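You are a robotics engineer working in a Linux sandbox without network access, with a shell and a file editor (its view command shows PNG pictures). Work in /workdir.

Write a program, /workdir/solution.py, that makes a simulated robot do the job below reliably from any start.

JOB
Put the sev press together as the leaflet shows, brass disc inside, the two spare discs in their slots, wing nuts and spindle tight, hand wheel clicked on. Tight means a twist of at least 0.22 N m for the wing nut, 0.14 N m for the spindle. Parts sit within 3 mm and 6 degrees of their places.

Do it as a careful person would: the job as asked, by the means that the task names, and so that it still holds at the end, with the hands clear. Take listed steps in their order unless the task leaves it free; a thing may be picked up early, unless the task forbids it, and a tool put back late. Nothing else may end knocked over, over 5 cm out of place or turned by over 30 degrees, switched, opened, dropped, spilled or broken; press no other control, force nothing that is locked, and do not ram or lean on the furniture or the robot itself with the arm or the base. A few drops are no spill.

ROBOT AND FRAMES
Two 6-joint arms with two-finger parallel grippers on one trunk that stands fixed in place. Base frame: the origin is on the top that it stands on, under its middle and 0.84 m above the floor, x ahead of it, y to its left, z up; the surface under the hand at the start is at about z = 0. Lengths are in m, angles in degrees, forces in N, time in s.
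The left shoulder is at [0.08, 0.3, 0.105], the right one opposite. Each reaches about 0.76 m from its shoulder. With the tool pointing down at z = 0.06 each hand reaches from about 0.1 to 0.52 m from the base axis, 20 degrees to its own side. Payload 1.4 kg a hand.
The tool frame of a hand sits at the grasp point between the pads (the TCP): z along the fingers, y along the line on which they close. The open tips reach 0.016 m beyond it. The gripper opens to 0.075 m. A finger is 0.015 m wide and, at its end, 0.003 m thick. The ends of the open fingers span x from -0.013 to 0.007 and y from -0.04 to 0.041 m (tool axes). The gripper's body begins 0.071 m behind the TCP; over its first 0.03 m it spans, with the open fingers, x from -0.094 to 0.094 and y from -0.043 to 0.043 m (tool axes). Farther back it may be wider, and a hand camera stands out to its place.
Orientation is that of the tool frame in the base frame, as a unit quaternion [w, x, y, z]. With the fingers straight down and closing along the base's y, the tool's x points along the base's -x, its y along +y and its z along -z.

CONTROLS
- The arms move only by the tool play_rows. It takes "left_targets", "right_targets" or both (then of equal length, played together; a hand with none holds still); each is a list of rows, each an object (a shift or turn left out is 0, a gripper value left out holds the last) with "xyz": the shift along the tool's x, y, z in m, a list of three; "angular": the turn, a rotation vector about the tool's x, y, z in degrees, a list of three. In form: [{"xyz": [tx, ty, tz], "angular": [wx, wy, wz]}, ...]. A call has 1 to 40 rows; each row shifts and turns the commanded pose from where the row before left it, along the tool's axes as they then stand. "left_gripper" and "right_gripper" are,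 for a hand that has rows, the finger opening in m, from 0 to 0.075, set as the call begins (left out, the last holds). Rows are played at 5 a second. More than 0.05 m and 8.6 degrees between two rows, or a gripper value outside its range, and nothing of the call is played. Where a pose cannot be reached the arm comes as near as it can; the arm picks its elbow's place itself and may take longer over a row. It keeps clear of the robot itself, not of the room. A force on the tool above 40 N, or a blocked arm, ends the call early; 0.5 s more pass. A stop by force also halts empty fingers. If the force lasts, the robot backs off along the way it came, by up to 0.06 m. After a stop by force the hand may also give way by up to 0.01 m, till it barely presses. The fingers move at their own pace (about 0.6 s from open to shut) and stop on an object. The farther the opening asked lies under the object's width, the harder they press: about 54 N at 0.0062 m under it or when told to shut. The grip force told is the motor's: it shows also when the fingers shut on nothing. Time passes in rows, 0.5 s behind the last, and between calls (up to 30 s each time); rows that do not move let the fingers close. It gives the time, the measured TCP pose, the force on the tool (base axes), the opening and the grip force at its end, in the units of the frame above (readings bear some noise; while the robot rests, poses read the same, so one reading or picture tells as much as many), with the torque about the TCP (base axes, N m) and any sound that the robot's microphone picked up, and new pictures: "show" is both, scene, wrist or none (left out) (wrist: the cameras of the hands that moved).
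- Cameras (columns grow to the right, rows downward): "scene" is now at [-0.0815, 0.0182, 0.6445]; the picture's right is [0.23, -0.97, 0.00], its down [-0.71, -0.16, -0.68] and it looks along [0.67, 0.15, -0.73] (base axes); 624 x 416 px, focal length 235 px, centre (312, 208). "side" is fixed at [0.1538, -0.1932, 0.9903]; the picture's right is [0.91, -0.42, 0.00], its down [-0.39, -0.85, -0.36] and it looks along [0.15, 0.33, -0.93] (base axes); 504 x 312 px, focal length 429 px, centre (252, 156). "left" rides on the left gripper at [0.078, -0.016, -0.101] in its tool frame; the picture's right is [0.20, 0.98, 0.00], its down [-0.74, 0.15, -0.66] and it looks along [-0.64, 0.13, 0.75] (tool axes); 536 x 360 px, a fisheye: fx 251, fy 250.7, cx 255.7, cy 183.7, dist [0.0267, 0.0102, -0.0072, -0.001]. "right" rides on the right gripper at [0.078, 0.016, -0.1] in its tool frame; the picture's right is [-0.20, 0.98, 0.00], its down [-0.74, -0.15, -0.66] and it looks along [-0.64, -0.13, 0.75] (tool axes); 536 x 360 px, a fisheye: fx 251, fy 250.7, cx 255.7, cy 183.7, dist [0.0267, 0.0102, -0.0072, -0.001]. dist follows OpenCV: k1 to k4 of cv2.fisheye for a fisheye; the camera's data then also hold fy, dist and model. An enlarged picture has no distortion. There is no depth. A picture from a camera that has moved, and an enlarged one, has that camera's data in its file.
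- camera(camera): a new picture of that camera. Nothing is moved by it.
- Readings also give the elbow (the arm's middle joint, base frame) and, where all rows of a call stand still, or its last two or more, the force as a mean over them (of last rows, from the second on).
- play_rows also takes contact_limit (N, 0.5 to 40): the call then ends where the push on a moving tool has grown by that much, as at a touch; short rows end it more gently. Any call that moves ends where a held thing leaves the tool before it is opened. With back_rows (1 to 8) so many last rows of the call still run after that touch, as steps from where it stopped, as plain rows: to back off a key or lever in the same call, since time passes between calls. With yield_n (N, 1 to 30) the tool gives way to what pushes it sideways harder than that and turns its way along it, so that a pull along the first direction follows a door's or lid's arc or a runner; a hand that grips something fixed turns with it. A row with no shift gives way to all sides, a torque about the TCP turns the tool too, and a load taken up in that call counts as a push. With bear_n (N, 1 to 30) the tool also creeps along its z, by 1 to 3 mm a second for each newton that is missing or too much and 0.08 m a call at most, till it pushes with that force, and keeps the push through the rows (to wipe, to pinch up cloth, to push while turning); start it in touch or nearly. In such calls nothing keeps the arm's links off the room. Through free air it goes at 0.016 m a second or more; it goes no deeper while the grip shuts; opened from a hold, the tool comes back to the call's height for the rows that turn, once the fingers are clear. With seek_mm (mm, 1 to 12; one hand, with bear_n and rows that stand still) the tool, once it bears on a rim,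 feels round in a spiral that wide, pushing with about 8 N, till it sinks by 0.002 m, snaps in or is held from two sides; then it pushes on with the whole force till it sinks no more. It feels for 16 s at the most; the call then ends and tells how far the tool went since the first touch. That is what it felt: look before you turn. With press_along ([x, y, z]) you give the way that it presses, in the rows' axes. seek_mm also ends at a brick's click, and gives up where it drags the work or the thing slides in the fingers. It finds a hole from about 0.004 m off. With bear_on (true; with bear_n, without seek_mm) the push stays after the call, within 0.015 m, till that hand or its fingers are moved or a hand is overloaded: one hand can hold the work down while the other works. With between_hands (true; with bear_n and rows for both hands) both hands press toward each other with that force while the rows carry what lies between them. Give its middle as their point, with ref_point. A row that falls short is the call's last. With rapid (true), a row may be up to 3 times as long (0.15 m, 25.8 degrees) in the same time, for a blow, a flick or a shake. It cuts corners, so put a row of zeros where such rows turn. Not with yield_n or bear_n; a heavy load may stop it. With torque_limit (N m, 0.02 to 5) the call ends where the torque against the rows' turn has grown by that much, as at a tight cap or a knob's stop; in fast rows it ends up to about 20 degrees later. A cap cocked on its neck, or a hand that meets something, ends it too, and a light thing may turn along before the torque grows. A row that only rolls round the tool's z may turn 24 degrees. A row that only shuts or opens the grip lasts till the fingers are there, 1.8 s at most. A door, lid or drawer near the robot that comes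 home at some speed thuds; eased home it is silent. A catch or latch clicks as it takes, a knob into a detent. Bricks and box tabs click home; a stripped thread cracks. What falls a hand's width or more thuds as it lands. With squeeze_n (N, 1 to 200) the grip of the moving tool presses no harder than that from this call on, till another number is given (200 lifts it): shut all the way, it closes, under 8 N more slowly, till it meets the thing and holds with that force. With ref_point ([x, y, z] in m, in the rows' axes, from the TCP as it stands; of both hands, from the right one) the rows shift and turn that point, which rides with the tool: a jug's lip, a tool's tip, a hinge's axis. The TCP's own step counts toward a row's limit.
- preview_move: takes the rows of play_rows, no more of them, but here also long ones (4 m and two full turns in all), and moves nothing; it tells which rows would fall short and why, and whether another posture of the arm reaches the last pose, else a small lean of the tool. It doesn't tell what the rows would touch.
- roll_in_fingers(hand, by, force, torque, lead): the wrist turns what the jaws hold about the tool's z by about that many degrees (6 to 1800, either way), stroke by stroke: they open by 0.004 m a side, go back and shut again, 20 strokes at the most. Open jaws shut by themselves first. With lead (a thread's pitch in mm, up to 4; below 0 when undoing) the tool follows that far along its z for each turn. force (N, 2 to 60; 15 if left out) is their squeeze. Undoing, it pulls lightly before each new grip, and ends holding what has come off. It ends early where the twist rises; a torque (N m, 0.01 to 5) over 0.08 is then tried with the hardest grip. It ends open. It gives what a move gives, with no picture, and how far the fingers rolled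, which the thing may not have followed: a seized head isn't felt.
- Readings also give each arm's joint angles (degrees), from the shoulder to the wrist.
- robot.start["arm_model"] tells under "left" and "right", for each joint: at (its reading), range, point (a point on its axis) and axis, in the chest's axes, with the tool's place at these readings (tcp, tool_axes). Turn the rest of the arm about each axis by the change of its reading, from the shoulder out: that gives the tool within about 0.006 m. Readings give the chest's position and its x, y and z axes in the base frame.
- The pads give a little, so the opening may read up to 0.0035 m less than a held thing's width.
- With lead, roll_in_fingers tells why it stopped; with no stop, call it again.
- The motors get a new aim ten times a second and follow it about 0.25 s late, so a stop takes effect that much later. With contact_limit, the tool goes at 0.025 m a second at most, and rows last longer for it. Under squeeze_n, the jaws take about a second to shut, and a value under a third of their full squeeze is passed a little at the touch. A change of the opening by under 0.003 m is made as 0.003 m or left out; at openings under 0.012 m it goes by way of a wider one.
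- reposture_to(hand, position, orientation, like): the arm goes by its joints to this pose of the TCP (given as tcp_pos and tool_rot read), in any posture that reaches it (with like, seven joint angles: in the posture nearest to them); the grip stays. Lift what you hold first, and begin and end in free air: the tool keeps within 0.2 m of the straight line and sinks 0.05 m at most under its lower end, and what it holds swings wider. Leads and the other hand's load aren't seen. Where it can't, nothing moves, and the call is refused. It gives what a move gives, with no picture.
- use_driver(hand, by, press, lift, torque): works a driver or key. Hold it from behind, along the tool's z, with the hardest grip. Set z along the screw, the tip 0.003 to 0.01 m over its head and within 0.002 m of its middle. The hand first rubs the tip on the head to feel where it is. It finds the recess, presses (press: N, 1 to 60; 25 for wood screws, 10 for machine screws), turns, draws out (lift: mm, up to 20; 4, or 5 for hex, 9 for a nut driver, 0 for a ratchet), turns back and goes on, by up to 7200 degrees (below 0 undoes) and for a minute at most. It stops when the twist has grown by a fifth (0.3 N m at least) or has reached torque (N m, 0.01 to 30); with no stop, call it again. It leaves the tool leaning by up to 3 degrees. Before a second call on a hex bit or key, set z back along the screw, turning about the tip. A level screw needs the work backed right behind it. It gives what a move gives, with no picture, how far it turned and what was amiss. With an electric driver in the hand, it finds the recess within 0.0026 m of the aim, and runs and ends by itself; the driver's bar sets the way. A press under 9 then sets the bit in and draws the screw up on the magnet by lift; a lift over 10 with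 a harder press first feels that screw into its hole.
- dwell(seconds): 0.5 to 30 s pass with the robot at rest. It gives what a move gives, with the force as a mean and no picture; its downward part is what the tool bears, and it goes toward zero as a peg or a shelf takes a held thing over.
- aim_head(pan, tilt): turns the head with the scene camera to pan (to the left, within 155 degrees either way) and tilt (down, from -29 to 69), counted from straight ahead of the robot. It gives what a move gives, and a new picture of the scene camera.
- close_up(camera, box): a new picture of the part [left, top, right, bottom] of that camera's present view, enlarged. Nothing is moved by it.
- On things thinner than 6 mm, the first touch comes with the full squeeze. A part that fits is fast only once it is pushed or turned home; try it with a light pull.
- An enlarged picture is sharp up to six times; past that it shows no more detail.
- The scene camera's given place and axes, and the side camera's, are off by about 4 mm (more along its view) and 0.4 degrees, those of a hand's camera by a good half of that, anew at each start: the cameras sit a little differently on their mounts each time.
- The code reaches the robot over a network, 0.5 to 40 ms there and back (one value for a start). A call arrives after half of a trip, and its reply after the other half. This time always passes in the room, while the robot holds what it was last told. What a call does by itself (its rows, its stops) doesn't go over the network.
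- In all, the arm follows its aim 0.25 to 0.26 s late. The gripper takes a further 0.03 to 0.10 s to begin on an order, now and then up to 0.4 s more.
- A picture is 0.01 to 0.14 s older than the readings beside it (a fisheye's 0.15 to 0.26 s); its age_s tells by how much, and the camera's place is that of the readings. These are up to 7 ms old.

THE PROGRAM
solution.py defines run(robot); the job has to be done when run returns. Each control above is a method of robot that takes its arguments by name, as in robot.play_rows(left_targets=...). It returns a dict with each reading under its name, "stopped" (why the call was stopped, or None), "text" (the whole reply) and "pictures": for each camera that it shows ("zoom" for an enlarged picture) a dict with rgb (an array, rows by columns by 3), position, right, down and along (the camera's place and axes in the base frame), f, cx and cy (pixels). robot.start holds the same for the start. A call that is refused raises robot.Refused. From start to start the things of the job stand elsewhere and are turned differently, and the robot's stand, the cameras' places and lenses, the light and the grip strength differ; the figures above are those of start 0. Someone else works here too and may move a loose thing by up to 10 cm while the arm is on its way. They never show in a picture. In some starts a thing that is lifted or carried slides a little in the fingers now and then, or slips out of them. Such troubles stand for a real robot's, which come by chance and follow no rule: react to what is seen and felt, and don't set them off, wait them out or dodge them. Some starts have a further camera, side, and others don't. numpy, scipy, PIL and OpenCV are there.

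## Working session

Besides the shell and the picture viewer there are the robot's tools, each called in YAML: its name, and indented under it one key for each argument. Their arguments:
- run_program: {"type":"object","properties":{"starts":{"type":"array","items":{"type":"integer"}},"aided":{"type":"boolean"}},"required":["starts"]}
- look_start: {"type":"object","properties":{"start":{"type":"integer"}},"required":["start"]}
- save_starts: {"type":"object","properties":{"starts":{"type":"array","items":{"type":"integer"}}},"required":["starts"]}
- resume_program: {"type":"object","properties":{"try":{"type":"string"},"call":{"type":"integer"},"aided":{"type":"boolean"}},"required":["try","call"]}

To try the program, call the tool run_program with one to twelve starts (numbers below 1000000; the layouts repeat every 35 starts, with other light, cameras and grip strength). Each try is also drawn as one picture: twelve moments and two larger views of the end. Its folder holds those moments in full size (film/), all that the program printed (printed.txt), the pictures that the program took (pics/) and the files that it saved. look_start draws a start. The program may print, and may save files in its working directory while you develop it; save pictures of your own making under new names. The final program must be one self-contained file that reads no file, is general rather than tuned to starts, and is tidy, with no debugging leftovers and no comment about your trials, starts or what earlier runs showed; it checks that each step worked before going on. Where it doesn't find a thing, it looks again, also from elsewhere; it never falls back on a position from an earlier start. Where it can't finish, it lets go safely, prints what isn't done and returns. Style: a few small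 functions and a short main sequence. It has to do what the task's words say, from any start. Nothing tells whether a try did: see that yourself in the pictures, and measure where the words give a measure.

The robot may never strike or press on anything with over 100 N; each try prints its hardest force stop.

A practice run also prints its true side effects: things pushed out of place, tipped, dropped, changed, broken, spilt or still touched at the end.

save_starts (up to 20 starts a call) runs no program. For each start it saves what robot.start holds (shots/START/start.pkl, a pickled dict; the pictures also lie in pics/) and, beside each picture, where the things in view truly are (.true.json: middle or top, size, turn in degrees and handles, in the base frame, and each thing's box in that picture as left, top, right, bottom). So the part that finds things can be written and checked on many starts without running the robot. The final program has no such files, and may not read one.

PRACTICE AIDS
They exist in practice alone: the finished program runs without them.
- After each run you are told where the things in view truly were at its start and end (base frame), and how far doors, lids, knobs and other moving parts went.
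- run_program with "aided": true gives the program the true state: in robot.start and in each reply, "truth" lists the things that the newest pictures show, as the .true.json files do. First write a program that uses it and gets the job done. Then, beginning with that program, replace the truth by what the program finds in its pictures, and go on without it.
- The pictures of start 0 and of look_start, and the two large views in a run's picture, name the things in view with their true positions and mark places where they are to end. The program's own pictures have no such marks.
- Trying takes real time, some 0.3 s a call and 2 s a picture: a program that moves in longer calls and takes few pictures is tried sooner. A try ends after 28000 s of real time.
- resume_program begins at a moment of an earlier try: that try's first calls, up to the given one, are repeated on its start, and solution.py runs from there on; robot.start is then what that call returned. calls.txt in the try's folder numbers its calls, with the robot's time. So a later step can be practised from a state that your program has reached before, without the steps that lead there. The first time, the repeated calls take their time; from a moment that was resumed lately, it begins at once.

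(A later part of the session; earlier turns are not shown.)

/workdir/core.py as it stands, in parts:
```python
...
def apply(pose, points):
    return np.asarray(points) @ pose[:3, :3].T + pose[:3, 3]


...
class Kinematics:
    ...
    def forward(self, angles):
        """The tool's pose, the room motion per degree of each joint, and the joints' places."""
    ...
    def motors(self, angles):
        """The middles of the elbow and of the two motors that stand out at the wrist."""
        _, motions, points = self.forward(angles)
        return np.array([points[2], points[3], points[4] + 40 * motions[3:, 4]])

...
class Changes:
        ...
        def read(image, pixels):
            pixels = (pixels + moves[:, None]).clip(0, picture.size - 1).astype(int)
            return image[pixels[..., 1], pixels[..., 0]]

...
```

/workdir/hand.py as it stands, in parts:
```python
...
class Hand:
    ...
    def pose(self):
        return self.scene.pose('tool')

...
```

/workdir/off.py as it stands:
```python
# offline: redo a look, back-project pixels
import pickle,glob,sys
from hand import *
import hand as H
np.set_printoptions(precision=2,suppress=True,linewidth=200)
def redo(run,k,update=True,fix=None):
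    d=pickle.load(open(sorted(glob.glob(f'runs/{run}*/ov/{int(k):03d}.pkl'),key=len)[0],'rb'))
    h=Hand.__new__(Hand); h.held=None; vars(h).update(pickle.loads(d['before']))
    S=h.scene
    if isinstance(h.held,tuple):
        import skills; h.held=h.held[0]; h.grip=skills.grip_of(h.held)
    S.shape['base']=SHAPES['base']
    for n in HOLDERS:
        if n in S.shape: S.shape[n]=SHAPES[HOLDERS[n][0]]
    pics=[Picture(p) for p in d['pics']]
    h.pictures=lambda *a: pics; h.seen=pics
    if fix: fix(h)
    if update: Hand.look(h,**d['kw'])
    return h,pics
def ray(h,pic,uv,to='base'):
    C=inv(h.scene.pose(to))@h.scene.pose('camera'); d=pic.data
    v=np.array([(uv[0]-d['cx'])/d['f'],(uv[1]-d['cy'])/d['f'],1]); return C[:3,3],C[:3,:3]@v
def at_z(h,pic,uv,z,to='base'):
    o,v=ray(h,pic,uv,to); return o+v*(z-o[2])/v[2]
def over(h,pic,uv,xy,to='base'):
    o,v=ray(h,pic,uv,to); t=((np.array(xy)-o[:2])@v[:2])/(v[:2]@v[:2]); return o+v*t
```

run_program:
  starts: [0,1,2,3,4,5,6,7]
  aided: true

```text
start 0: the program ran to its end; ended at 538 s after 387 calls; force stops 0; side effects: none; picture: runs/043_start0/film.png
truly, at the start (base frame, m): press base middle [0.369, 0.083, 0.092], turned -90.0 degrees; catch bowl middle [0.256, 0.377, 0.021], turned -90.0 degrees; black spacer middle [0.341, 0.382, 0.033], turned -90.0 degrees; black spacer middle [0.341, 0.327, 0.033], turned -90.0 degrees; disc cradle middle [0.491, 0.318, 0.026], turned -90.0 degrees; brass sev disc middle [0.413, 0.388, 0.018], turned -90.0 degrees; steel star disc middle [0.418, 0.218, 0.033], turned -180.0 degrees; copper ribbon disc middle [0.418, 0.258, 0.033], turned -180.0 degrees; red sealing ring middle [0.413, 0.318, 0.018], turned -90.0 degrees; brass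 barrel middle [0.256, 0.277, 0.043], turned -90.0 degrees; piston middle [0.249, 0.2, 0.035], turned -90.0 degrees; top bridge middle [0.492, 0.088, 0.025], turned -90.0 degrees; wing nut middle [0.25, 0.057, 0.018], turned 0.0 degrees; wing nut middle [0.25, 0.007, 0.018], turned 0.0 degrees; spindle middle [0.341, 0.267, 0.039], turned -90.0 degrees; black hand wheel middle [0.25, 0.124, 0.02], turned -90.0 degrees
truly, at the end (base frame, m): press base middle [0.368, 0.082, 0.092], turned -90.0 degrees; catch bowl middle [0.256, 0.377, 0.021], turned -90.0 degrees; black spacer middle [0.341, 0.382, 0.033], turned -90.0 degrees; black spacer middle [0.341, 0.327, 0.033], turned -90.0 degrees; disc cradle middle [0.491, 0.318, 0.026], turned -90.0 degrees; brass sev disc middle [0.413, 0.388, 0.018], turned -90.0 degrees; steel star disc middle [0.418, 0.218, 0.033], turned -180.0 degrees; copper ribbon disc middle [0.418, 0.258, 0.033], turned -180.0 degrees; red sealing ring middle [0.413, 0.318, 0.018], turned -90.0 degrees; brass barrel middle [0.256, 0.277, 0.043], turned -90.0 degrees; piston middle [0.326, -0.043, 0.032], turned -35.0 degrees; top bridge middle [0.492, 0.088, 0.025], turned -90.0 degrees; wing nut middle [0.376, 0.144, 0.179], turned 105.0 degrees; wing nut middle [0.377, 0.02, 0.178], turned 89.0 degrees; spindle middle [0.163, 0.032, 0.014], turned -162.0 degrees; black hand wheel middle [0.25, 0.124, 0.02], turned -90.0 degrees
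DROP first nut row 8/10
first nut: it has slipped from the fingers
 found [-21 50 32] tilt 1 #56 L13 84s
 spare lean 50 w14.4 169
OK first nut
NEAR second nut
 found [-233 -38 10] tilt 0 #168 L32 48s
second nut: the second nut is not in sight
 found [-234 -37 10] tilt 0 #193 L36 15s
OK second nut
NEAR piston
 found [-225 89 28] tilt 0 #303 L54 28s
  true [([151, 171, 27], 0)] est [151 169 28]
STOP 318 out of reach
OK piston fit 0.82
NEAR spindle
 found [-229 -5 30] tilt 0 #385 L68 37s
  true [([163, 32, 14], 91)] est [148 76 32]
FAILED spindle the spindle is not in sight
  true [([163, 32, 14], 91)] est [148 76 32]

start 1: the program ran to its end; ended at 513 s after 329 calls; force stops 0; side effects: none; picture: runs/043_start1/film.png
truly, at the start (base frame, m): press base middle [0.367, 0.169, 0.092], turned -91.0 degrees; catch bowl middle [0.26, 0.466, 0.021], turned -91.0 degrees; black spacer middle [0.345, 0.469, 0.033], turned -91.0 degrees; black spacer middle [0.344, 0.414, 0.033], turned -91.0 degrees; disc cradle middle [0.494, 0.402, 0.026], turned -91.0 degrees; brass sev disc middle [0.417, 0.473, 0.018], turned -91.0 degrees; steel star disc middle [0.419, 0.303, 0.033], turned 179.0 degrees; copper ribbon disc middle [0.42, 0.343, 0.033], turned 179.0 degrees; red sealing ring middle [0.416, 0.403, 0.018], turned -91.0 degrees; brass barrel middle [0.258, 0.366, 0.043], turned -91.0 degrees; piston middle [0.25, 0.289, 0.035], turned -91.0 degrees; top bridge middle [0.49, 0.172, 0.025], turned -91.0 degrees; wing nut middle [0.248, 0.146, 0.018], turned -1.0 degrees; wing nut middle [0.247, 0.096, 0.018], turned -1.0 degrees; spindle middle [0.343, 0.354, 0.039], turned -91.0 degrees; black hand wheel middle [0.249, 0.213, 0.02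], turned -91.0 degrees
truly, at the end (base frame, m): 
DROP first nut row 5/10
first nut: it has slipped from the fingers
 found [-55 25 18] tilt 0 #73 L15 86s
first nut: the first nut is not in sight
 found [-55 25 18] tilt 0 #113 L21 82s
first nut: the first nut is not in sight
FAILED first nut the first nut is not in sight
  true [([259, 181, 18], 180), ([247, 96, 18], 0)] est [331 192 17]
DROP second nut row 5/9
second nut: it has slipped from the fingers
 found [-53 -68 18] tilt 0 #173 L31 57s
second nut: the second nut is not in sight
 found [-53 -68 18] tilt 0 #211 L37 55s
second nut: the second nut is not in sight
FAILED second nut the second nut is not in sight
  true [([259, 181, 18], 180), ([258, 99, 18], 180)] est [332 99 17]
NEAR wheel
 found [-202 -31 11] tilt 1 #257 L45 22s
  true [] est [183 138 10]
FAILED wheel the wheel is not where it was thought to be
  true [] est [183 139 11]
NEAR barrel
 found [-194 -134 26] tilt 90 #305 L54 21s
  true [] est [190 35 26]
 spare lean -45 w51 83.7
OK barrel fit 0.75

start 2: the program ran to its end; ended at 639 s after 555 calls; force stops 0; side effects: none; picture: runs/043_start2/film.png
truly, at the start (base frame, m): press base middle [0.354, 0.172, 0.092], turned -84.0 degrees; catch bowl middle [0.211, 0.453, 0.021], turned -84.0 degrees; black spacer middle [0.294, 0.468, 0.033], turned -84.0 degrees; black spacer middle [0.3, 0.413, 0.033], turned -84.0 degrees; disc cradle middle [0.451, 0.419, 0.026], turned -84.0 degrees; brass sev disc middle [0.366, 0.48, 0.018], turned -84.0 degrees; steel star disc middle [0.389, 0.312, 0.033], turned -174.0 degrees; copper ribbon disc middle [0.385, 0.352, 0.033], turned -174.0 degrees; red sealing ring middle [0.373, 0.411, 0.018], turned -84.0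 degrees; brass barrel middle [0.221, 0.354, 0.043], turned -84.0 degrees; piston middle [0.223, 0.277, 0.035], turned -84.0 degrees; top bridge middle [0.476, 0.191, 0.025], turned -84.0 degrees; wing nut middle [0.238, 0.135, 0.018], turned 6.0 degrees; wing nut middle [0.244, 0.085, 0.018], turned 6.0 degrees; spindle middle [0.307, 0.353, 0.039], turned -84.0 degrees; black hand wheel middle [0.231, 0.201, 0.02], turned -84.0 degrees
truly, at the end (base frame, m): press base middle [0.375, 0.156, 0.092], turned -98.0 degrees; catch bowl middle [0.211, 0.453, 0.021], turned -84.0 degrees; black spacer middle [0.295, 0.467, 0.033], turned -84.0 degrees; black spacer middle [0.141, 0.098, 0.01], turned -130.0 degrees; disc cradle middle [0.451, 0.419, 0.026], turned -84.0 degrees; brass sev disc middle [0.366, 0.48, 0.018], turned -84.0 degrees; steel star disc middle [0.389, 0.312, 0.033], turned -174.0 degrees; copper ribbon disc middle [0.385, 0.352, 0.033], turned -174.0 degrees; red sealing ring middle [0.373, 0.411, 0.018], turned -84.0 degrees; brass barrel middle [0.222, 0.354, 0.043], turned -84.0 degrees; piston middle [0.223, 0.277, 0.035], turned -84.0 degrees; top bridge middle [0.476, 0.191, 0.025], turned -84.0 degrees; wing nut middle [0.392, 0.217, 0.179], turned -165.0 degrees; wing nut middle [0.26, 0.097, 0.015], turned -55.0 degrees; spindle middle [0.15, -0.044, 0.014], turned -170.0 degrees; black hand wheel middle [0.231, 0.201, 0.02], turned -84.0 degrees
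DROP first nut row 8/10
first nut: it has slipped from the fingers
 found [-20 51 32] tilt 1 #56 L13 84s
 spare lean 50 w14.4 169
OK first nut
NEAR second nut
 found [-252 -100 10] tilt 0 #168 L32 46s
second nut: the second nut is not in sight
 found [-265 -42 7] tilt 119 #206 L38 44s
 spare lean 120 w34.4 None
 spare lean 105 w34.4 169
STOP 251 stopped in row 4 (left hand): the arm was blocked; the commanded pose is now the measured 
second nut: the base is not where it was thought to be
 spare lean 105 w34.4 169
second nut: it has moved in the fingers
STOP 338 stopped in row 1 (left hand): the arm was blocked (forearm on something outside); the comm
STOP 342 stopped in row 1 (left hand): the arm was blocked (forearm on something outside); the comm
STOP 345 stopped in row 1 (left hand): the arm was blocked (forearm on something outside); the comm
STOP 348 stopped in row 1 (left hand): the arm was blocked (forearm on something outside); the comm
STOP 349 stopped in row 1 (left hand): the arm was blocked (forearm on something outside); the comm
STOP 352 stopped in row 1 (left hand): the arm was blocked (forearm on something outside); the comm
STOP 355 stopped in row 1 (left hand): the arm was blocked (forearm on something outside); the comm
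FAILED second nut it has moved in the fingers
  true [([392, 217, 179], 0), ([260, 97, 15], 90)] est [262 109 16]
STOP 363 out of reach
NEAR spindle
 found [-243 -27 30] tilt 0 #457 L91 23s
  true [([150, -44, 14], 91)] est [138 121 29]
FAILED spindle the spindle is not in sight
  true [([150, -44, 14], 91)] est [138 121 29]
NEAR first spacer
 found [-202 19 25] tilt 0 #553 L119 21s
  true [([295, 467, 33], 0), ([141, 98, 10], 90)] est [175 171 24]
FAILED first spacer the first spacer is not in sight
  true [([295, 467, 33], 0), ([141, 98, 10], 90)] est [175 171 24]

start 3: the program ran to its end; ended at 355 s after 251 calls; force stops 0; side effects: none; picture: runs/043_start3/film.png
truly, at the start (base frame, m): press base middle [0.35, 0.063, 0.092], turned -89.0 degrees; catch bowl middle [0.231, 0.355, 0.021], turned -89.0 degrees; black spacer middle [0.316, 0.362, 0.033], turned -89.0 degrees; black spacer middle [0.317, 0.307, 0.033], turned -89.0 degrees; disc cradle middle [0.467, 0.301, 0.026], turned -89.0 degrees; brass sev disc middle [0.388, 0.369, 0.018], turned -89.0 degrees; steel star disc middle [0.397, 0.199, 0.033], turned -179.0 degrees; copper ribbon disc middle [0.396, 0.239, 0.033], turned -179.0 degrees; red sealing ring middle [0.389, 0.299, 0.018], turned -89.0 degrees; brass barrel middle [0.233, 0.255, 0.043], turned -89.0 degrees; piston middle [0.228, 0.178, 0.035], turned -89.0 degrees; top bridge middle [0.473, 0.071, 0.025], turned -89.0 degrees; wing nut middle [0.232, 0.035, 0.018], turned 1.0 degrees; wing nut middle [0.233, -0.015, 0.018], turned 1.0 degrees; spindle middle [0.319, 0.247, 0.039], turned -89.0 degrees; black hand wheel middle [0.23, 0.102, 0.02], turned -89.0 degrees
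truly, at the end (base frame, m): press base middle [0.35, 0.063, 0.092], turned -89.0 degrees; catch bowl middle [0.231, 0.355, 0.021], turned -89.0 degrees; black spacer middle [0.316, 0.362, 0.033], turned -89.0 degrees; black spacer middle [0.317, 0.307, 0.033], turned -89.0 degrees; disc cradle middle [0.467, 0.301, 0.026], turned -89.0 degrees; brass sev disc middle [0.388, 0.369, 0.018], turned -89.0 degrees; steel star disc middle [0.397, 0.199, 0.033], turned -179.0 degrees; copper ribbon disc middle [0.396, 0.239, 0.033], turned -179.0 degrees; red sealing ring middle [0.389, 0.299, 0.018], turned -89.0 degrees; brass barrel middle [0.151, 0.116, 0.035], turned -165.0 degrees; piston middle [0.226, 0.181, 0.035], turned -84.0 degrees; top bridge middle [0.473, 0.071, 0.025], turned -89.0 degrees; wing nut middle [0.357, 0.125, 0.179], turned 102.0 degrees; wing nut middle [0.359, 0.001, 0.178], turned 87.0 degrees; spindle middle [0.319, 0.247, 0.039], turned -89.0 degrees; black hand wheel middle [0.23, 0.102, 0.02], turned -89.0 degrees
DROP first nut row 8/10
first nut: it has slipped from the fingers
 found [-16 51 31] tilt 1 #55 L13 89s
 spare lean 50 w14.4 169
OK first nut
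DROP second nut row 1/9
second nut: it has slipped from the fingers
 found [-128 -74 18] tilt 0 #149 L30 20s
OK second nut
NEAR barrel
 found [-330 -59 34] tilt 0 #233 L45 6s
  true [([151, 116, 35], 0)] est [35 -12 37]
FAILED barrel no room to take the barrel
  true [([151, 116, 35], 0)] est [35 -12 37]
FAILED piston it has slipped from the fingers
  true [([226, 181, 35], 0)] est [233 173 36]

start 4: the program ran to its end; ended at 629 s after 435 calls; force stops 0; side effects: none; picture: runs/043_start4/film.png
truly, at the start (base frame, m): press base middle [0.368, 0.077, 0.092], turned -84.0 degrees; catch bowl middle [0.228, 0.36, 0.021], turned -84.0 degrees; black spacer middle [0.312, 0.373, 0.033], turned -84.0 degrees; black spacer middle [0.317, 0.318, 0.033], turned -84.0 degrees; disc cradle middle [0.467, 0.323, 0.026], turned -84.0 degrees; brass sev disc middle [0.383, 0.385, 0.018], turned -84.0 degrees; steel star disc middle [0.405, 0.216, 0.033], turned -174.0 degrees; copper ribbon disc middle [0.401, 0.256, 0.033], turned -174.0 degrees; red sealing ring middle [0.39, 0.315, 0.018], turned -84.0 degrees; brass barrel middle [0.238, 0.26, 0.043], turned -84.0 degrees; piston middle [0.238, 0.183, 0.035], turned -84.0 degrees; top bridge middle [0.49, 0.094, 0.025], turned -84.0 degrees; wing nut middle [0.252, 0.041, 0.018], turned 6.0 degrees; wing nut middle [0.257, -0.009, 0.018], turned 6.0 degrees; spindle middle [0.323, 0.259, 0.039], turned -84.0 degrees; black hand wheel middle [0.246, 0.107, 0.02], turned -84.0 degrees
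truly, at the end (base frame, m): press base middle [0.368, 0.077, 0.092], turned -84.0 degrees; catch bowl middle [0.228, 0.36, 0.021], turned -84.0 degrees; black spacer middle [0.312, 0.373, 0.033], turned -84.0 degrees; black spacer middle [0.306, -0.065, 0.014], turned 171.0 degrees; disc cradle middle [0.467, 0.323, 0.026], turned -84.0 degrees; brass sev disc middle [0.383, 0.385, 0.018], turned -84.0 degrees; steel star disc middle [0.405, 0.216, 0.033], turned -174.0 degrees; copper ribbon disc middle [0.401, 0.256, 0.033], turned -174.0 degrees; red sealing ring middle [0.39, 0.315, 0.018], turned -84.0 degrees; brass barrel middle [0.238, 0.26, 0.043], turned -84.0 degrees; piston middle [0.238, 0.183, 0.035], turned -84.0 degrees; top bridge middle [0.49, 0.094, 0.025], turned -84.0 degrees; wing nut middle [0.435, 0.121, 0.021], turned 9.0 degrees; wing nut middle [0.148, 0.145, 0.007], turned -75.0 degrees; spindle middle [0.323, 0.259, 0.039], turned -84.0 degrees; black hand wheel middle [0.173, 0.142, 0.014], turned -125.0 degrees
DROP first nut row 7/10
first nut: it has slipped from the fingers
 found [-17 48 18] tilt 0 #68 L15 40s
first nut: the first nut is not in sight
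 found [-17 48 18] tilt 0 #106 L21 40s
first nut: the first nut is not in sight
FAILED first nut the first nut is not in sight
  true [([434, 121, 21], 42), ([257, -9, 18], 0)] est [365 127 17]
NEAR second nut
 found [-205 95 8] tilt 91 #165 L31 59s
 spare lean 50 w34.4 169
STOP 169 out of reach
STOP 172 out of reach
STOP 173 out of reach
STOP 174 out of reach
STOP 175 out of reach
STOP 176 out of reach
STOP 177 out of reach
STOP 178 out of reach
second nut: the fingers have missed the second nut
 found [-205 95 8] tilt 91 #220 L39 46s
 spare lean 50 w34.4 169
STOP 224 out of reach
STOP 227 out of reach
STOP 228 out of reach
STOP 229 out of reach
STOP 230 out of reach
STOP 231 out of reach
STOP 232 out of reach
STOP 233 out of reach
second nut: the fingers have missed the second nut
 found [-206 95 8] tilt 90 #274 L47 45s
 spare lean 50 w34.4 169
STOP 278 out of reach
STOP 281 out of reach
STOP 282 out of reach
STOP 283 out of reach
STOP 284 out of reach
STOP 285 out of reach
STOP 286 out of reach
STOP 287 out of reach
second nut: the fingers have missed the second nut
FAILED second nut the fingers have missed the second nut
  true [([434, 121, 21], 42), ([162, 152, 7], 90)] est [173 153 7]
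NEAR first spacer
 found [-206 40 25] tilt 0 #349 L59 21s
  true [([312, 373, 33], 0), ([167, 97, 25], 0)] est [179 99 25]
OK first spacer fit 0.79
NEAR wheel
 found [-197 94 11] tilt 0 #433 L73 22s
  true [([173, 142, 14], 18)] est [181 153 10]
FAILED wheel the wheel is not in sight
  true [([173, 142, 14], 18)] est [181 153 10]

start 5: the program ran to its end; ended at 464 s after 368 calls; force stops 0; side effects: sp spindle on the floor; picture: runs/043_start5/film.png
truly, at the start (base frame, m): press base middle [0.351, 0.071, 0.092], turned -83.0 degrees; catch bowl middle [0.203, 0.349, 0.021], turned -83.0 degrees; black spacer middle [0.287, 0.365, 0.033], turned -83.0 degrees; black spacer middle [0.294, 0.31, 0.033], turned -83.0 degrees; disc cradle middle [0.444, 0.319, 0.026], turned -83.0 degrees; brass sev disc middle [0.358, 0.379, 0.018], turned -83.0 degrees; steel star disc middle [0.384, 0.211, 0.033], turned -173.0 degrees; copper ribbon disc middle [0.379, 0.251, 0.033], turned -173.0 degrees; red sealing ring middle [0.366, 0.31, 0.018], turned -83.0 degrees; brass barrel middle [0.216, 0.25, 0.043], turned -83.0 degrees; piston middle [0.218, 0.173, 0.035], turned -83.0 degrees; top bridge middle [0.473, 0.091, 0.025], turned -83.0 degrees; wing nut middle [0.237, 0.031, 0.018], turned 7.0 degrees; wing nut middle [0.243, -0.019, 0.018], turned 7.0 degrees; spindle middle [0.301, 0.251, 0.039], turned -83.0 degrees; black hand wheel middle [0.228, 0.097, 0.02], turned -83.0 degrees
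truly, at the end (base frame, m): press base middle [0.351, 0.071, 0.092], turned -83.0 degrees; catch bowl middle [0.203, 0.349, 0.021], turned -83.0 degrees; black spacer middle [0.287, 0.365, 0.033], turned -83.0 degrees; black spacer middle [0.294, 0.31, 0.033], turned -83.0 degrees; disc cradle middle [0.444, 0.319, 0.026], turned -83.0 degrees; brass sev disc middle [0.358, 0.379, 0.018], turned -83.0 degrees; steel star disc middle [0.384, 0.211, 0.033], turned -173.0 degrees; copper ribbon disc middle [0.379, 0.251, 0.033], turned -173.0 degrees; red sealing ring middle [0.366, 0.309, 0.018], turned -83.0 degrees; brass barrel middle [0.216, 0.25, 0.043], turned -83.0 degrees; piston middle [0.325, -0.055, 0.032], turned 94.0 degrees; top bridge middle [0.473, 0.091, 0.025], turned -83.0 degrees; wing nut middle [0.414, 0.115, 0.024], turned 8.0 degrees; wing nut middle [0.367, 0.01, 0.178], turned 89.0 degrees; spindle middle [-0.028, -0.177, 0.014], turned -166.0 degrees; black hand wheel middle [0.228, 0.097, 0.02], turned -83.0 degrees
DROP first nut row 7/10
first nut: it has slipped from the fingers
 found [-20 49 18] tilt 0 #67 L15 42s
first nut: the first nut is not in sight
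 found [-20 49 18] tilt 0 #107 L21 42s
first nut: the first nut is not in sight
FAILED first nut the first nut is not in sight
  true [([414, 115, 24], 75), ([243, -19, 18], 0)] est [343 122 18]
DROP second nut row 7/9
second nut: it has slipped from the fingers
 found [-27 -63 32] tilt 0 #153 L29 69s
 spare lean 50 w14.4 169
OK second nut
NEAR piston
 found [-192 105 28] tilt 0 #273 L50 30s
  true [([155, 152, 27], 0)] est [164 154 28]
STOP 289 out of reach
OK piston fit 0.82
NEAR spindle
 found [-203 -36 14] tilt 91 #343 L62 18s
  true [([162, 10, 14], 91)] est [173 12 14]
 spare lean 90 w26.7 153.5
OK spindle fit 0.71

start 6: the program ran to its end; ended at 285 s after 217 calls; force stops 0; side effects: none; picture: runs/043_start6/film.png
truly, at the start (base frame, m): press base middle [0.362, 0.165, 0.092], turned -90.0 degrees; catch bowl middle [0.249, 0.46, 0.021], turned -90.0 degrees; black spacer middle [0.333, 0.465, 0.033], turned -90.0 degrees; black spacer middle [0.334, 0.41, 0.033], turned -90.0 degrees; disc cradle middle [0.484, 0.401, 0.026], turned -90.0 degrees; brass sev disc middle [0.405, 0.471, 0.018], turned -90.0 degrees; steel star disc middle [0.411, 0.301, 0.033], turned -180.0 degrees; copper ribbon disc middle [0.411, 0.341, 0.033], turned -180.0 degrees; red sealing ring middle [0.406, 0.401, 0.018], turned -90.0 degrees; brass barrel middle [0.249, 0.36, 0.043], turned -90.0 degrees; piston middle [0.243, 0.283, 0.035], turned -90.0 degrees; top bridge middle [0.485, 0.171, 0.025], turned -90.0 degrees; wing nut middle [0.243, 0.14, 0.018], turned 0.0 degrees; wing nut middle [0.244, 0.09, 0.018], turned 0.0 degrees; spindle middle [0.334, 0.35, 0.039], turned -90.0 degrees; black hand wheel middle [0.243, 0.207, 0.02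], turned -90.0 degrees
truly, at the end (base frame, m): press base middle [0.362, 0.165, 0.092], turned -90.0 degrees; catch bowl middle [0.249, 0.46, 0.021], turned -90.0 degrees; black spacer middle [0.333, 0.465, 0.033], turned -90.0 degrees; black spacer middle [0.334, 0.41, 0.033], turned -90.0 degrees; disc cradle middle [0.484, 0.401, 0.026], turned -90.0 degrees; brass sev disc middle [0.405, 0.471, 0.018], turned -90.0 degrees; steel star disc middle [0.411, 0.301, 0.033], turned -180.0 degrees; copper ribbon disc middle [0.411, 0.341, 0.033], turned -180.0 degrees; red sealing ring middle [0.406, 0.401, 0.018], turned -90.0 degrees; brass barrel middle [0.213, -0.015, 0.025], turned -111.0 degrees; piston middle [0.243, 0.283, 0.035], turned -90.0 degrees; top bridge middle [0.485, 0.171, 0.025], turned -90.0 degrees; wing nut middle [0.251, 0.155, 0.015], turned 133.0 degrees; wing nut middle [0.09, 0.101, 0.007], turned -152.0 degrees; spindle middle [0.334, 0.35, 0.039], turned -90.0 degrees; black hand wheel middle [0.173, 0.177, 0.012], turned -172.0 degrees
DROP first nut row 5/10
first nut: it has slipped from the fingers
 found [-119 -10 16] tilt 91 #55 L13 44s
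first nut: no room to take the first nut
first nut: no room to take the first nut
FAILED first nut no room to take the first nut
  true [([251, 155, 15], 90), ([244, 90, 18], 0)] est [256 156 16]
NEAR second nut
 found [-119 -10 16] tilt 89 #113 L24 52s
second nut: no room to take the second nut
second nut: no room to take the second nut
second nut: no room to take the second nut
FAILED second nut no room to take the second nut
  true [([251, 155, 15], 90), ([90, 101, 7], 90)] est [255 156 15]
NEAR wheel
 found [-198 13 11] tilt 2 #160 L34 5s
  true [([173, 177, 12], 180)] est [176 179 11]
FAILED wheel the wheel is not where it was thought to be
  true [([173, 177, 12], 180)] est [176 178 9]
NEAR barrel
 found [-157 -143 43] tilt 36 #211 L43 26s
  true [([213, -15, 25], 90)] est [219 23 43]
 spare lean -110 w51 None
FAILED barrel the barrel is not where it was thought to be
  true [([213, -15, 25], 90)] est [218 23 43]

start 7: the program ran to its end; ended at 368 s after 277 calls; force stops 0; side effects: none; picture: runs/043_start7/film.png
truly, at the start (base frame, m): press base middle [0.36, 0.12, 0.092], turned -85.0 degrees; catch bowl middle [0.222, 0.403, 0.021], turned -85.0 degrees; black spacer middle [0.306, 0.416, 0.033], turned -85.0 degrees; black spacer middle [0.311, 0.361, 0.033], turned -85.0 degrees; disc cradle middle [0.461, 0.365, 0.026], turned -85.0 degrees; brass sev disc middle [0.377, 0.428, 0.018], turned -85.0 degrees; steel star disc middle [0.398, 0.259, 0.033], turned -175.0 degrees; copper ribbon disc middle [0.394, 0.299, 0.033], turned -175.0 degrees; red sealing ring middle [0.384, 0.358, 0.018], turned -85.0 degrees; brass barrel middle [0.231, 0.304, 0.043], turned -85.0 degrees; piston middle [0.231, 0.227, 0.035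], turned -85.0 degrees; top bridge middle [0.482, 0.136, 0.025], turned -85.0 degrees; wing nut middle [0.244, 0.084, 0.018], turned 5.0 degrees; wing nut middle [0.249, 0.034, 0.018], turned 5.0 degrees; spindle middle [0.317, 0.302, 0.039], turned -85.0 degrees; black hand wheel middle [0.238, 0.151, 0.02], turned -85.0 degrees
truly, at the end (base frame, m): press base middle [0.36, 0.12, 0.092], turned -85.0 degrees; catch bowl middle [0.222, 0.403, 0.021], turned -85.0 degrees; black spacer middle [0.306, 0.416, 0.033], turned -85.0 degrees; black spacer middle [0.339, -0.029, 0.01], turned -140.0 degrees; disc cradle middle [0.461, 0.365, 0.026], turned -85.0 degrees; brass sev disc middle [0.377, 0.428, 0.018], turned -85.0 degrees; steel star disc middle [0.398, 0.259, 0.033], turned -175.0 degrees; copper ribbon disc middle [0.394, 0.299, 0.033], turned -175.0 degrees; red sealing ring middle [0.384, 0.358, 0.018], turned -85.0 degrees; brass barrel middle [0.231, 0.304, 0.043], turned -85.0 degrees; piston middle [0.231, 0.227, 0.035], turned -85.0 degrees; top bridge middle [0.482, 0.136, 0.025], turned -85.0 degrees; wing nut middle [0.331, 0.163, 0.04], turned -170.0 degrees; wing nut middle [0.321, 0.048, 0.032], turned -1.0 degrees; spindle middle [0.444, -0.042, 0.014], turned -34.0 degrees; black hand wheel middle [0.238, 0.151, 0.02], turned -85.0 degrees
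DROP first nut row 9/10
first nut: it has slipped from the fingers
 found [-34 46 41] tilt 102 #56 L13 83s
first nut: no room to take the first nut
first nut: no room to take the first nut
FAILED first nut no room to take the first nut
  true [([331, 163, 40], 104), ([249, 34, 18], 0)] est [342 167 40]
DROP second nut row 6/9
second nut: it has slipped from the fingers
 found [-55 -66 34] tilt 2 #107 L22 60s
second nut: no room to take the second nut
second nut: no room to take the second nut
FAILED second nut no room to take the second nut
  true [([331, 163, 40], 104), ([321, 48, 32], 0)] est [333 53 33]
STOP 127 out of reach
NEAR spindle
 found [-192 58 30] tilt 0 #169 L33 33s
  true [([171, 160, 31], 0)] est [183 162 29]
OK spindle fit 0.70
NEAR first spacer
 found [-280 22 13] tilt 91 #254 L47 21s
  true [([306, 416, 33], 0), ([85, 112, 10], 90)] est [100 117 13]
 spare lean 60 w19.7 44
STOP 270 out of reach
OK first spacer fit 0.93
```

```bash
cd /workdir; awk '/^#2[0-9][0-9] /||/^#3[0-4][0-9] /' runs/043_start2/trace.txt | cut -c1-210 | sed -n '1,45p'
```

```text
#207 t334 travel n14 tool [-265.2 -45.8 60.4 -176.5 -30.5 1.1] miss [3.5 -0.9 1.2] w49.9/0 F[0.0 0.1 -0.4] Tz-0.02   
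#210 t336 grasp n3 tool [-268.2 -45.7 26.3 -177.0 -30.4 2.2] miss [0.9 -1.1 -0.2] w49.9/0 F[0.3 0.3 -0.4] Tz0.03   
#213 t336 approach n1 tool [-269.4 -45.1 18.7 -177.2 -30.3 2.4] miss [-0.5 -0.6 -0.5] w49.9/0 F[-0.1 -0.8 0.7] Tz-0.03   
#214 t337 approach n1 tool [-269.4 -45.4 17.8 -177.1 -30.9 2.4] miss [-0.3 -0.8 1.6] w49.9/0 F[0.6 -0.4 2.9] Tz-0.06   
#215 t338 approach n1 tool [-269.0 -45.4 17.7 -177.0 -31.0 2.4] miss [0.1 -0.7 1.8] w49.9/0 F[-0.3 0.0 4.9] Tz-0.05   
#216 t338 approach n1 tool [-269.2 -45.4 17.5 -177.3 -31.1 2.4] miss [-0.1 -0.8 1.6] w49.9/0 F[-0.7 -0.4 6.8] Tz-0.07   
#217 t339 approach n1 tool [-269.0 -45.3 17.5 177.1 31.0 -2.4] miss [0.1 -0.7 1.7] w49.9/0 F[-0.3 -1.6 5.7] Tz-0.02   
#218 t340 approach n1 tool [-268.9 -45.1 17.1 -177.2 -31.5 1.5] miss [0.2 -0.5 1.3] w49.9/0 F[-1.2 0.2 6.8] Tz0.03   
#219 t341 approach n1 tool [-269.0 -45.1 17.0 -177.3 -31.2 1.7] miss [0.1 -0.5 1.4] w49.9/0 F[-2.5 1.0 9.3] Tz0.01   
#220 t343 grasp n0 tool [-268.4 -46.4 17.1 -177.2 -31.1 1.5] miss  w33.8/28 F[-1.3 0.4 8.9] Tz-0.01   
#223 t344 lay_aside n4 second nut [-255.8 -36.0 46.6 -72.8 -108.8 61.1] miss [-1.4 5.4 -11.2] w33.8/27 F[0.8 0.2 -1.8] Tz0.02   
#224 t351 travel n26 second nut [-130.4 -53.8 64.4 -107.0 59.8 -35.5] miss [-0.9 3.1 -1.2] w33.8/28 F[0.0 -0.7 -0.5] Tz-0.02   
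#227 t352 approach n1 second nut [-128.3 -58.8 56.6 -107.6 59.0 -36.3] miss [1.7 -2.0 1.5] w33.8/26 F[0.5 -1.0 -0.4] Tz-0.03   
#228 t352 approach n1 second nut [-130.0 -57.3 51.4 -107.6 59.1 -36.2] miss [-0.3 -0.2 -0.5] w33.8/28 F[0.8 0.0 0.1] Tz0.0   
#229 t353 approach n1 second nut [-129.6 -56.9 50.0 -107.6 59.0 -36.2] miss [0.2 0.2 0.4] w33.8/27 F[1.4 0.9 -0.2] Tz0.01   
#230 t354 approach n1 second nut [-130.0 -57.3 49.2 -107.5 59.1 -36.3] miss [-0.2 -0.4 0.1] w33.8/28 F[1.7 0.2 0.4] Tz-0.03   
#231 t354 approach n1 second nut [-129.7 -57.1 41.5 -107.6 59.0 -36.2] miss [0.1 -0.0 1.1] w33.8/27 F[-0.9 -0.2 -0.7] Tz0.0   
#232 t355 approach n1 second nut [-129.4 -57.7 37.0 -107.6 59.0 -36.2] miss [0.5 -0.6 -0.3] w33.8/27 F[0.6 -0.8 -0.1] Tz0.01   
#233 t356 approach n1 second nut [-130.6 -56.2 34.8 -107.7 59.2 -36.0] miss [-0.9 0.8 -0.8] w33.8/28 F[-0.1 -0.4 -0.3] Tz0.05   
#234 t357 approach n1 second nut [-130.8 -56.4 34.8 -107.7 59.2 -36.0] miss [-1.0 0.4 0.1] w33.8/28 F[-0.6 0.0 -0.8] Tz0.03   
#235 t357 approach n1 second nut [-130.3 -56.4 34.3 -107.6 59.2 -35.9] miss [-0.5 0.4 -0.4] w33.8/27 F[-0.3 -0.8 0.1] Tz-0.04   
#236 t358 approach n1 second nut [-129.3 -56.7 33.9 -107.7 59.1 -35.8] miss [0.5 0.4 -0.4] w33.8/28 F[-1.2 -0.4 0.6] Tz0.02   
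#237 t359 approach n1 second nut [-127.2 -58.5 29.0 -107.8 58.8 -36.2] miss [2.7 -1.2 2.5] w33.8/28 F[0.0 -0.5 -0.6] Tz0.03   
#238 t359 approach n1 second nut [-130.3 -56.8 23.6 -107.7 59.1 -36.1] miss [-0.8 0.2 -0.9] w33.8/27 F[0.3 0.1 0.2] Tz-0.03   
#239 t360 approach n1 second nut [-129.3 -57.1 23.0 -107.7 59.0 -36.3] miss [0.5 -0.1 0.7] w33.8/28 F[-0.9 -0.4 -0.5] Tz0.0   
#240 t361 approach n1 second nut [-130.1 -57.7 21.8 -107.7 59.1 -36.4] miss [-0.3 -0.7 -0.4] w33.8/27 F[0.5 -0.1 -0.3] Tz0.0   
#241 t362 approach n1 second nut [-129.9 -57.5 21.7 -107.7 59.1 -36.4] miss [-0.0 -0.4 0.1] w33.8/27 F[0.6 0.4 0.0] Tz0.04   
#242 t362 set_down n1 second nut [-129.1 -57.2 20.6 -107.7 59.0 -36.3] miss [0.7 0.4 1.9] w33.8/28 F[0.5 -1.3 3.6] Tz-0.03   
#243 t363 release n1 second nut [-129.0 -57.0 20.7 -107.8 58.9 -36.2] miss [0.1 0.2 0.1] w33.8/27 F[-1.8 0.1 0.7] Tz0.02   
#244 t364 release n0 tool [-116.0 -50.6 24.9 -48.4 172.4 -0.8] miss  w42.9/0 F[0.1 -0.6 0.0] Tz0.04   
#245 t365 release n4 tool [-118.0 -48.9 45.5 -48.9 172.8 -0.3] miss [-1.9 1.2 -4.5] w42.9/0 F[-0.8 -0.6 -0.1] Tz-0.01   
#246 t369 travel n13 tool [-98.5 141.7 181.2 29.3 167.4 -3.1] miss [0.8 1.9 1.1] w19.8/0 F[-0.1 0.4 0.0] Tz0.01   
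#248 t373 travel n10 tool [-117.8 -48.8 66.3 44.6 -160.1 5.6] miss [-0.9 -0.7 -1.1] w50.7/0 F[-0.9 -0.5 -0.2] Tz-0.02   
#251 t374 grasp n3 tool [-114.1 -51.8 52.5 44.9 -160.9 7.9] miss [2.7 -3.4 17.5] w50.7/0 F[-0.5 -0.2 -0.3] Tz-0.01 stopped in row 4 (left hand): the arm was blocked; the comma  
#254 t375 approach n1 tool [-104.9 -54.8 42.5 46.0 -162.6 11.2] miss [11.7 -4.8 7.8] w50.7/0 F[0.8 -0.9 1.8] Tz0.0   
#255 t376 approach n1 tool [-106.8 -51.4 37.0 46.5 -161.6 10.8] miss [8.6 -1.5 6.3] w50.7/0 F[-0.5 0.0 0.6] Tz0.0   
#256 t377 approach n1 tool [-113.0 -44.8 26.1 47.1 -159.6 7.3] miss [1.9 4.1 -2.4] w50.7/0 F[5.6 3.5 10.2] Tz-0.15   
#257 t377 approach n1 tool [-113.2 -44.9 26.2 47.1 -159.7 7.4] miss [2.4 3.4 2.1] w50.7/0 F[6.9 5.2 11.0] Tz-0.18   
#258 t378 approach n1 tool [-113.5 -45.1 26.1 46.8 -159.8 7.7] miss [2.1 3.2 1.9] w50.7/0 F[9.3 6.2 12.5] Tz-0.23   
#259 t379 approach n1 tool [-113.8 -45.6 26.0 46.5 -160.2 7.2] miss [2.0 2.7 1.8] w51.0/0 F[6.3 7.0 10.8] Tz-0.11   
#260 t380 approach n1 tool [-114.2 -46.2 26.0 45.9 -160.8 7.3] miss [1.6 2.1 1.9] w50.7/0 F[7.6 8.3 12.6] Tz-0.16   
#261 t382 grasp n0 tool [-120.1 -50.8 26.2 45.3 -159.8 8.6] miss  w33.8/26 F[3.6 3.9 7.2] Tz-0.04   
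#264 t385 bring n4 second nut [-164.3 -57.5 47.6 -107.3 65.4 -28.0] miss [-28.7 -0.8 -18.6] w33.8/27 F[-0.6 0.3 -1.2] Tz-0.01   
#265 t390 travel n19 second nut [-0.0 -64.5 192.7 0.9 -1.2 -130.2] miss [0.0 -2.4 2.4] w33.8/26 F[-1.8 -1.3 0.1] Tz0.0   
#269 t395 travel n22 second nut [-126.5 -58.2 67.0 -107.4 58.3 -36.6] miss [2.6 -1.4 1.2] w33.8/26 F[0.5 0.2 0.4] Tz-0.03   
```

View /workdir/runs/043_start2/film.png

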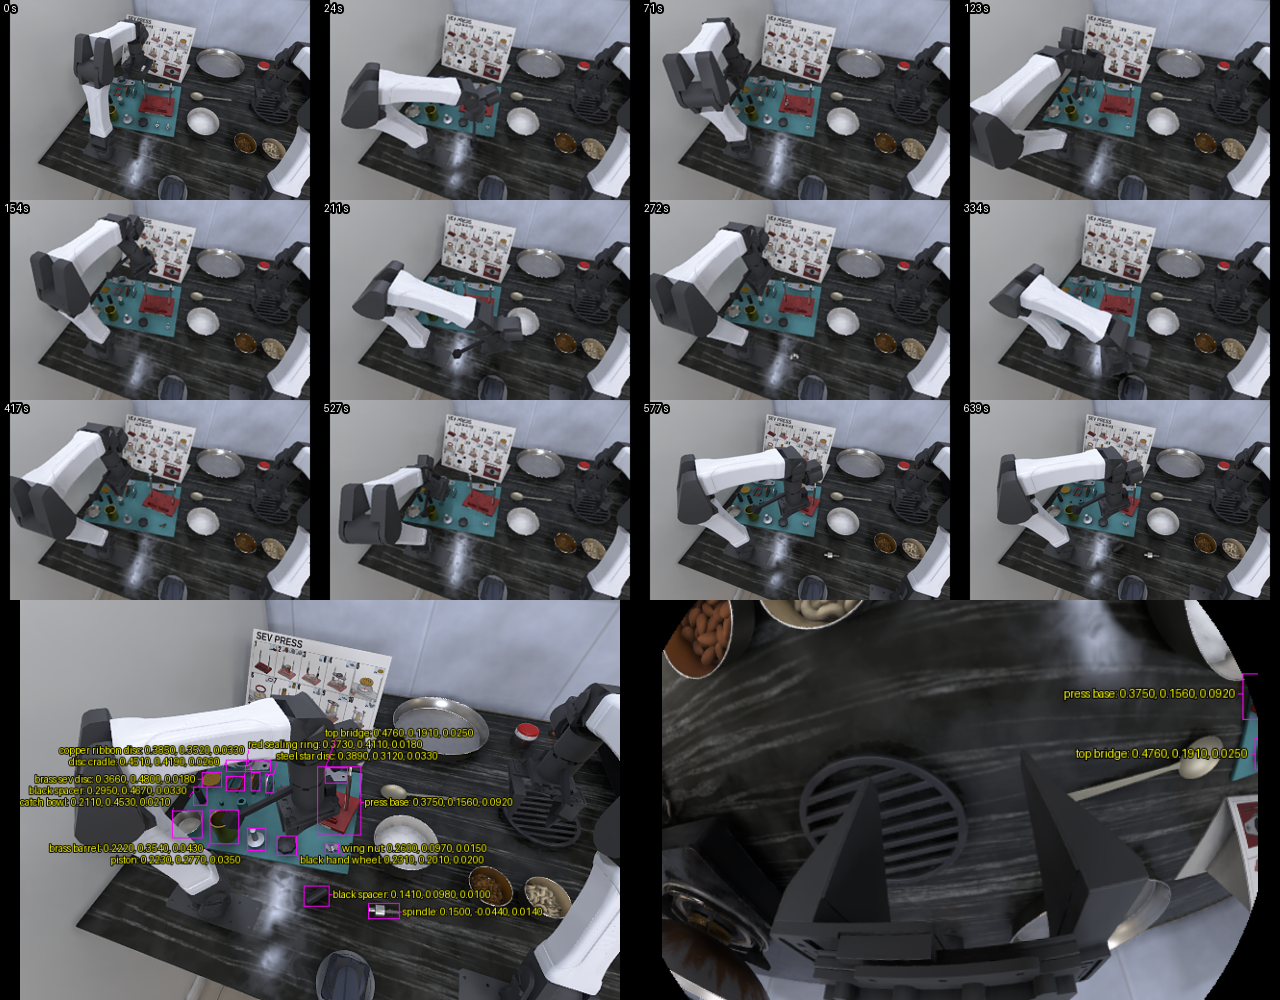

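```bash
cd /workdir && grep -n -A3 "^#248\|^#251" runs/043_start2/trace.txt | cut -c1-200 | head -12; sed -n '251p;338p' runs/043_start2/calls.txt | cut -c1-400; cat > t62.py <<'E'
from off import *
from skills import *
import re
t=open('runs/043_start2/trace.txt').read()
for tag in ('#251 ','#338 '):
    k=re.findall(r'look (\d+)',t.split(tag)[1])[0]
    h,p=redo('043_start2',k,update=False); S=h.scene; K=S.kinematics
    B=inv(S.pose('base')); T=B@S.pose('tool')
    print(tag,k,'angles',S.angles.round(0)); print(T.round(2))
    _,m,pts=K.forward(S.angles+S.offsets); print(apply(B,pts).round(0)); print('motors',apply(B,K.motors(S.angles+S.offsets)).round(0))
    for y in (62,-62):
        for z in (190,176,150,100): print(y,z,'post in tool',apply(inv(T),(0,y,z)).round(0))
E
python t62.py
```

```text
148:#248 t373 travel n10 tool [-117.8 -48.8 66.3 44.6 -160.1 5.6] miss [-0.9 -0.7 -1.1] w50.7/0 F[-0.9 -0.5 -0.2] Tz-0.02   
149-   look 44 grasp second nut fit 0.62 base 0.69 at [-129.4 -56.6 21.3 -107.8 58.7 -36.3] 
150:#251 t374 grasp n3 tool [-114.1 -51.8 52.5 44.9 -160.9 7.9] miss [2.7 -3.4 17.5] w50.7/0 F[-0.5 -0.2 -0.3] Tz-0.01 stopped in row 4 (left hand): the arm was blocked; the comma  
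151-   look 45 grasp second nut fit 0.64 base 0.64 at [-129.3 -56.6 21.2 -107.8 58.8 -36.2] 
152-#254 t375 approach n1 tool [-104.9 -54.8 42.5 46.0 -162.6 11.2] miss [11.7 -4.8 7.8] w50.7/0 F[0.8 -0.9 1.8] Tz0.0   
153-#255 t376 approach n1 tool [-106.8 -51.4 37.0 46.5 -161.6 10.8] miss [8.6 -1.5 6.3] w50.7/0 F[-0.5 0.0 0.6] Tz0.0   
251 374.4 s play_rows
338 480.5 s play_rows
#251  45 angles [  26.   12.  112.   64.   75. -293.]
[[  -0.83   -0.52   -0.19 -114.12]
 [  -0.5     0.85   -0.15  -51.78]
 [   0.24   -0.03   -0.97   52.48]
 [   0.      0.      0.      1.  ]]
[[-302.  160.   65.]
 [-286.  149.  106.]
 [-240.  120.  365.]
 [ -41.   -8.  277.]
 [ -13.  -26.  200.]
 [ -53.  -10.  169.]]
motors [[-240.  120.  365.]
 [ -41.   -8.  277.]
 [  21.  -48.  197.]]
62 190 post in tool [-119.   33. -172.]
62 176 post in tool [-123.   34. -158.]
62 150 post in tool [-129.   35. -133.]
62 100 post in tool [-141.   36.  -85.]
-62 190 post in tool [ -57.  -72. -153.]
-62 176 post in tool [ -61.  -72. -140.]
-62 150 post in tool [ -67.  -71. -115.]
-62 100 post in tool [-79. -70. -66.]
#338  64 angles [  -1.  -13.  103.   84.   86. -371.]
[[  -0.98    0.09    0.19 -155.58]
 [   0.09    1.     -0.02  126.63]
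 [  -0.19   -0.01   -0.98  181.76]
 [   0.      0.      0.      1.  ]]
[[-356.   93.   65.]
 [-337.   96.  106.]
 [-397.   85.  362.]
 [-157.  124.  426.]
 [-105.  133.  360.]
 [-137.  126.  319.]]
motors [[-397.   85.  362.]
 [-157.  124.  426.]
 [ -66.  139.  368.]]
62 190 post in tool [-159.  -50.   22.]
62 176 post in tool [-157.  -50.   36.]
62 150 post in tool [-152.  -50.   62.]
62 100 post in tool [-143.  -50.  111.]
-62 190 post in tool [-170. -174.   25.]
-62 176 post in tool [-168. -174.   39.]
-62 150 post in tool [-163. -174.   64.]
-62 100 post in tool [-153. -173.  113.]
```

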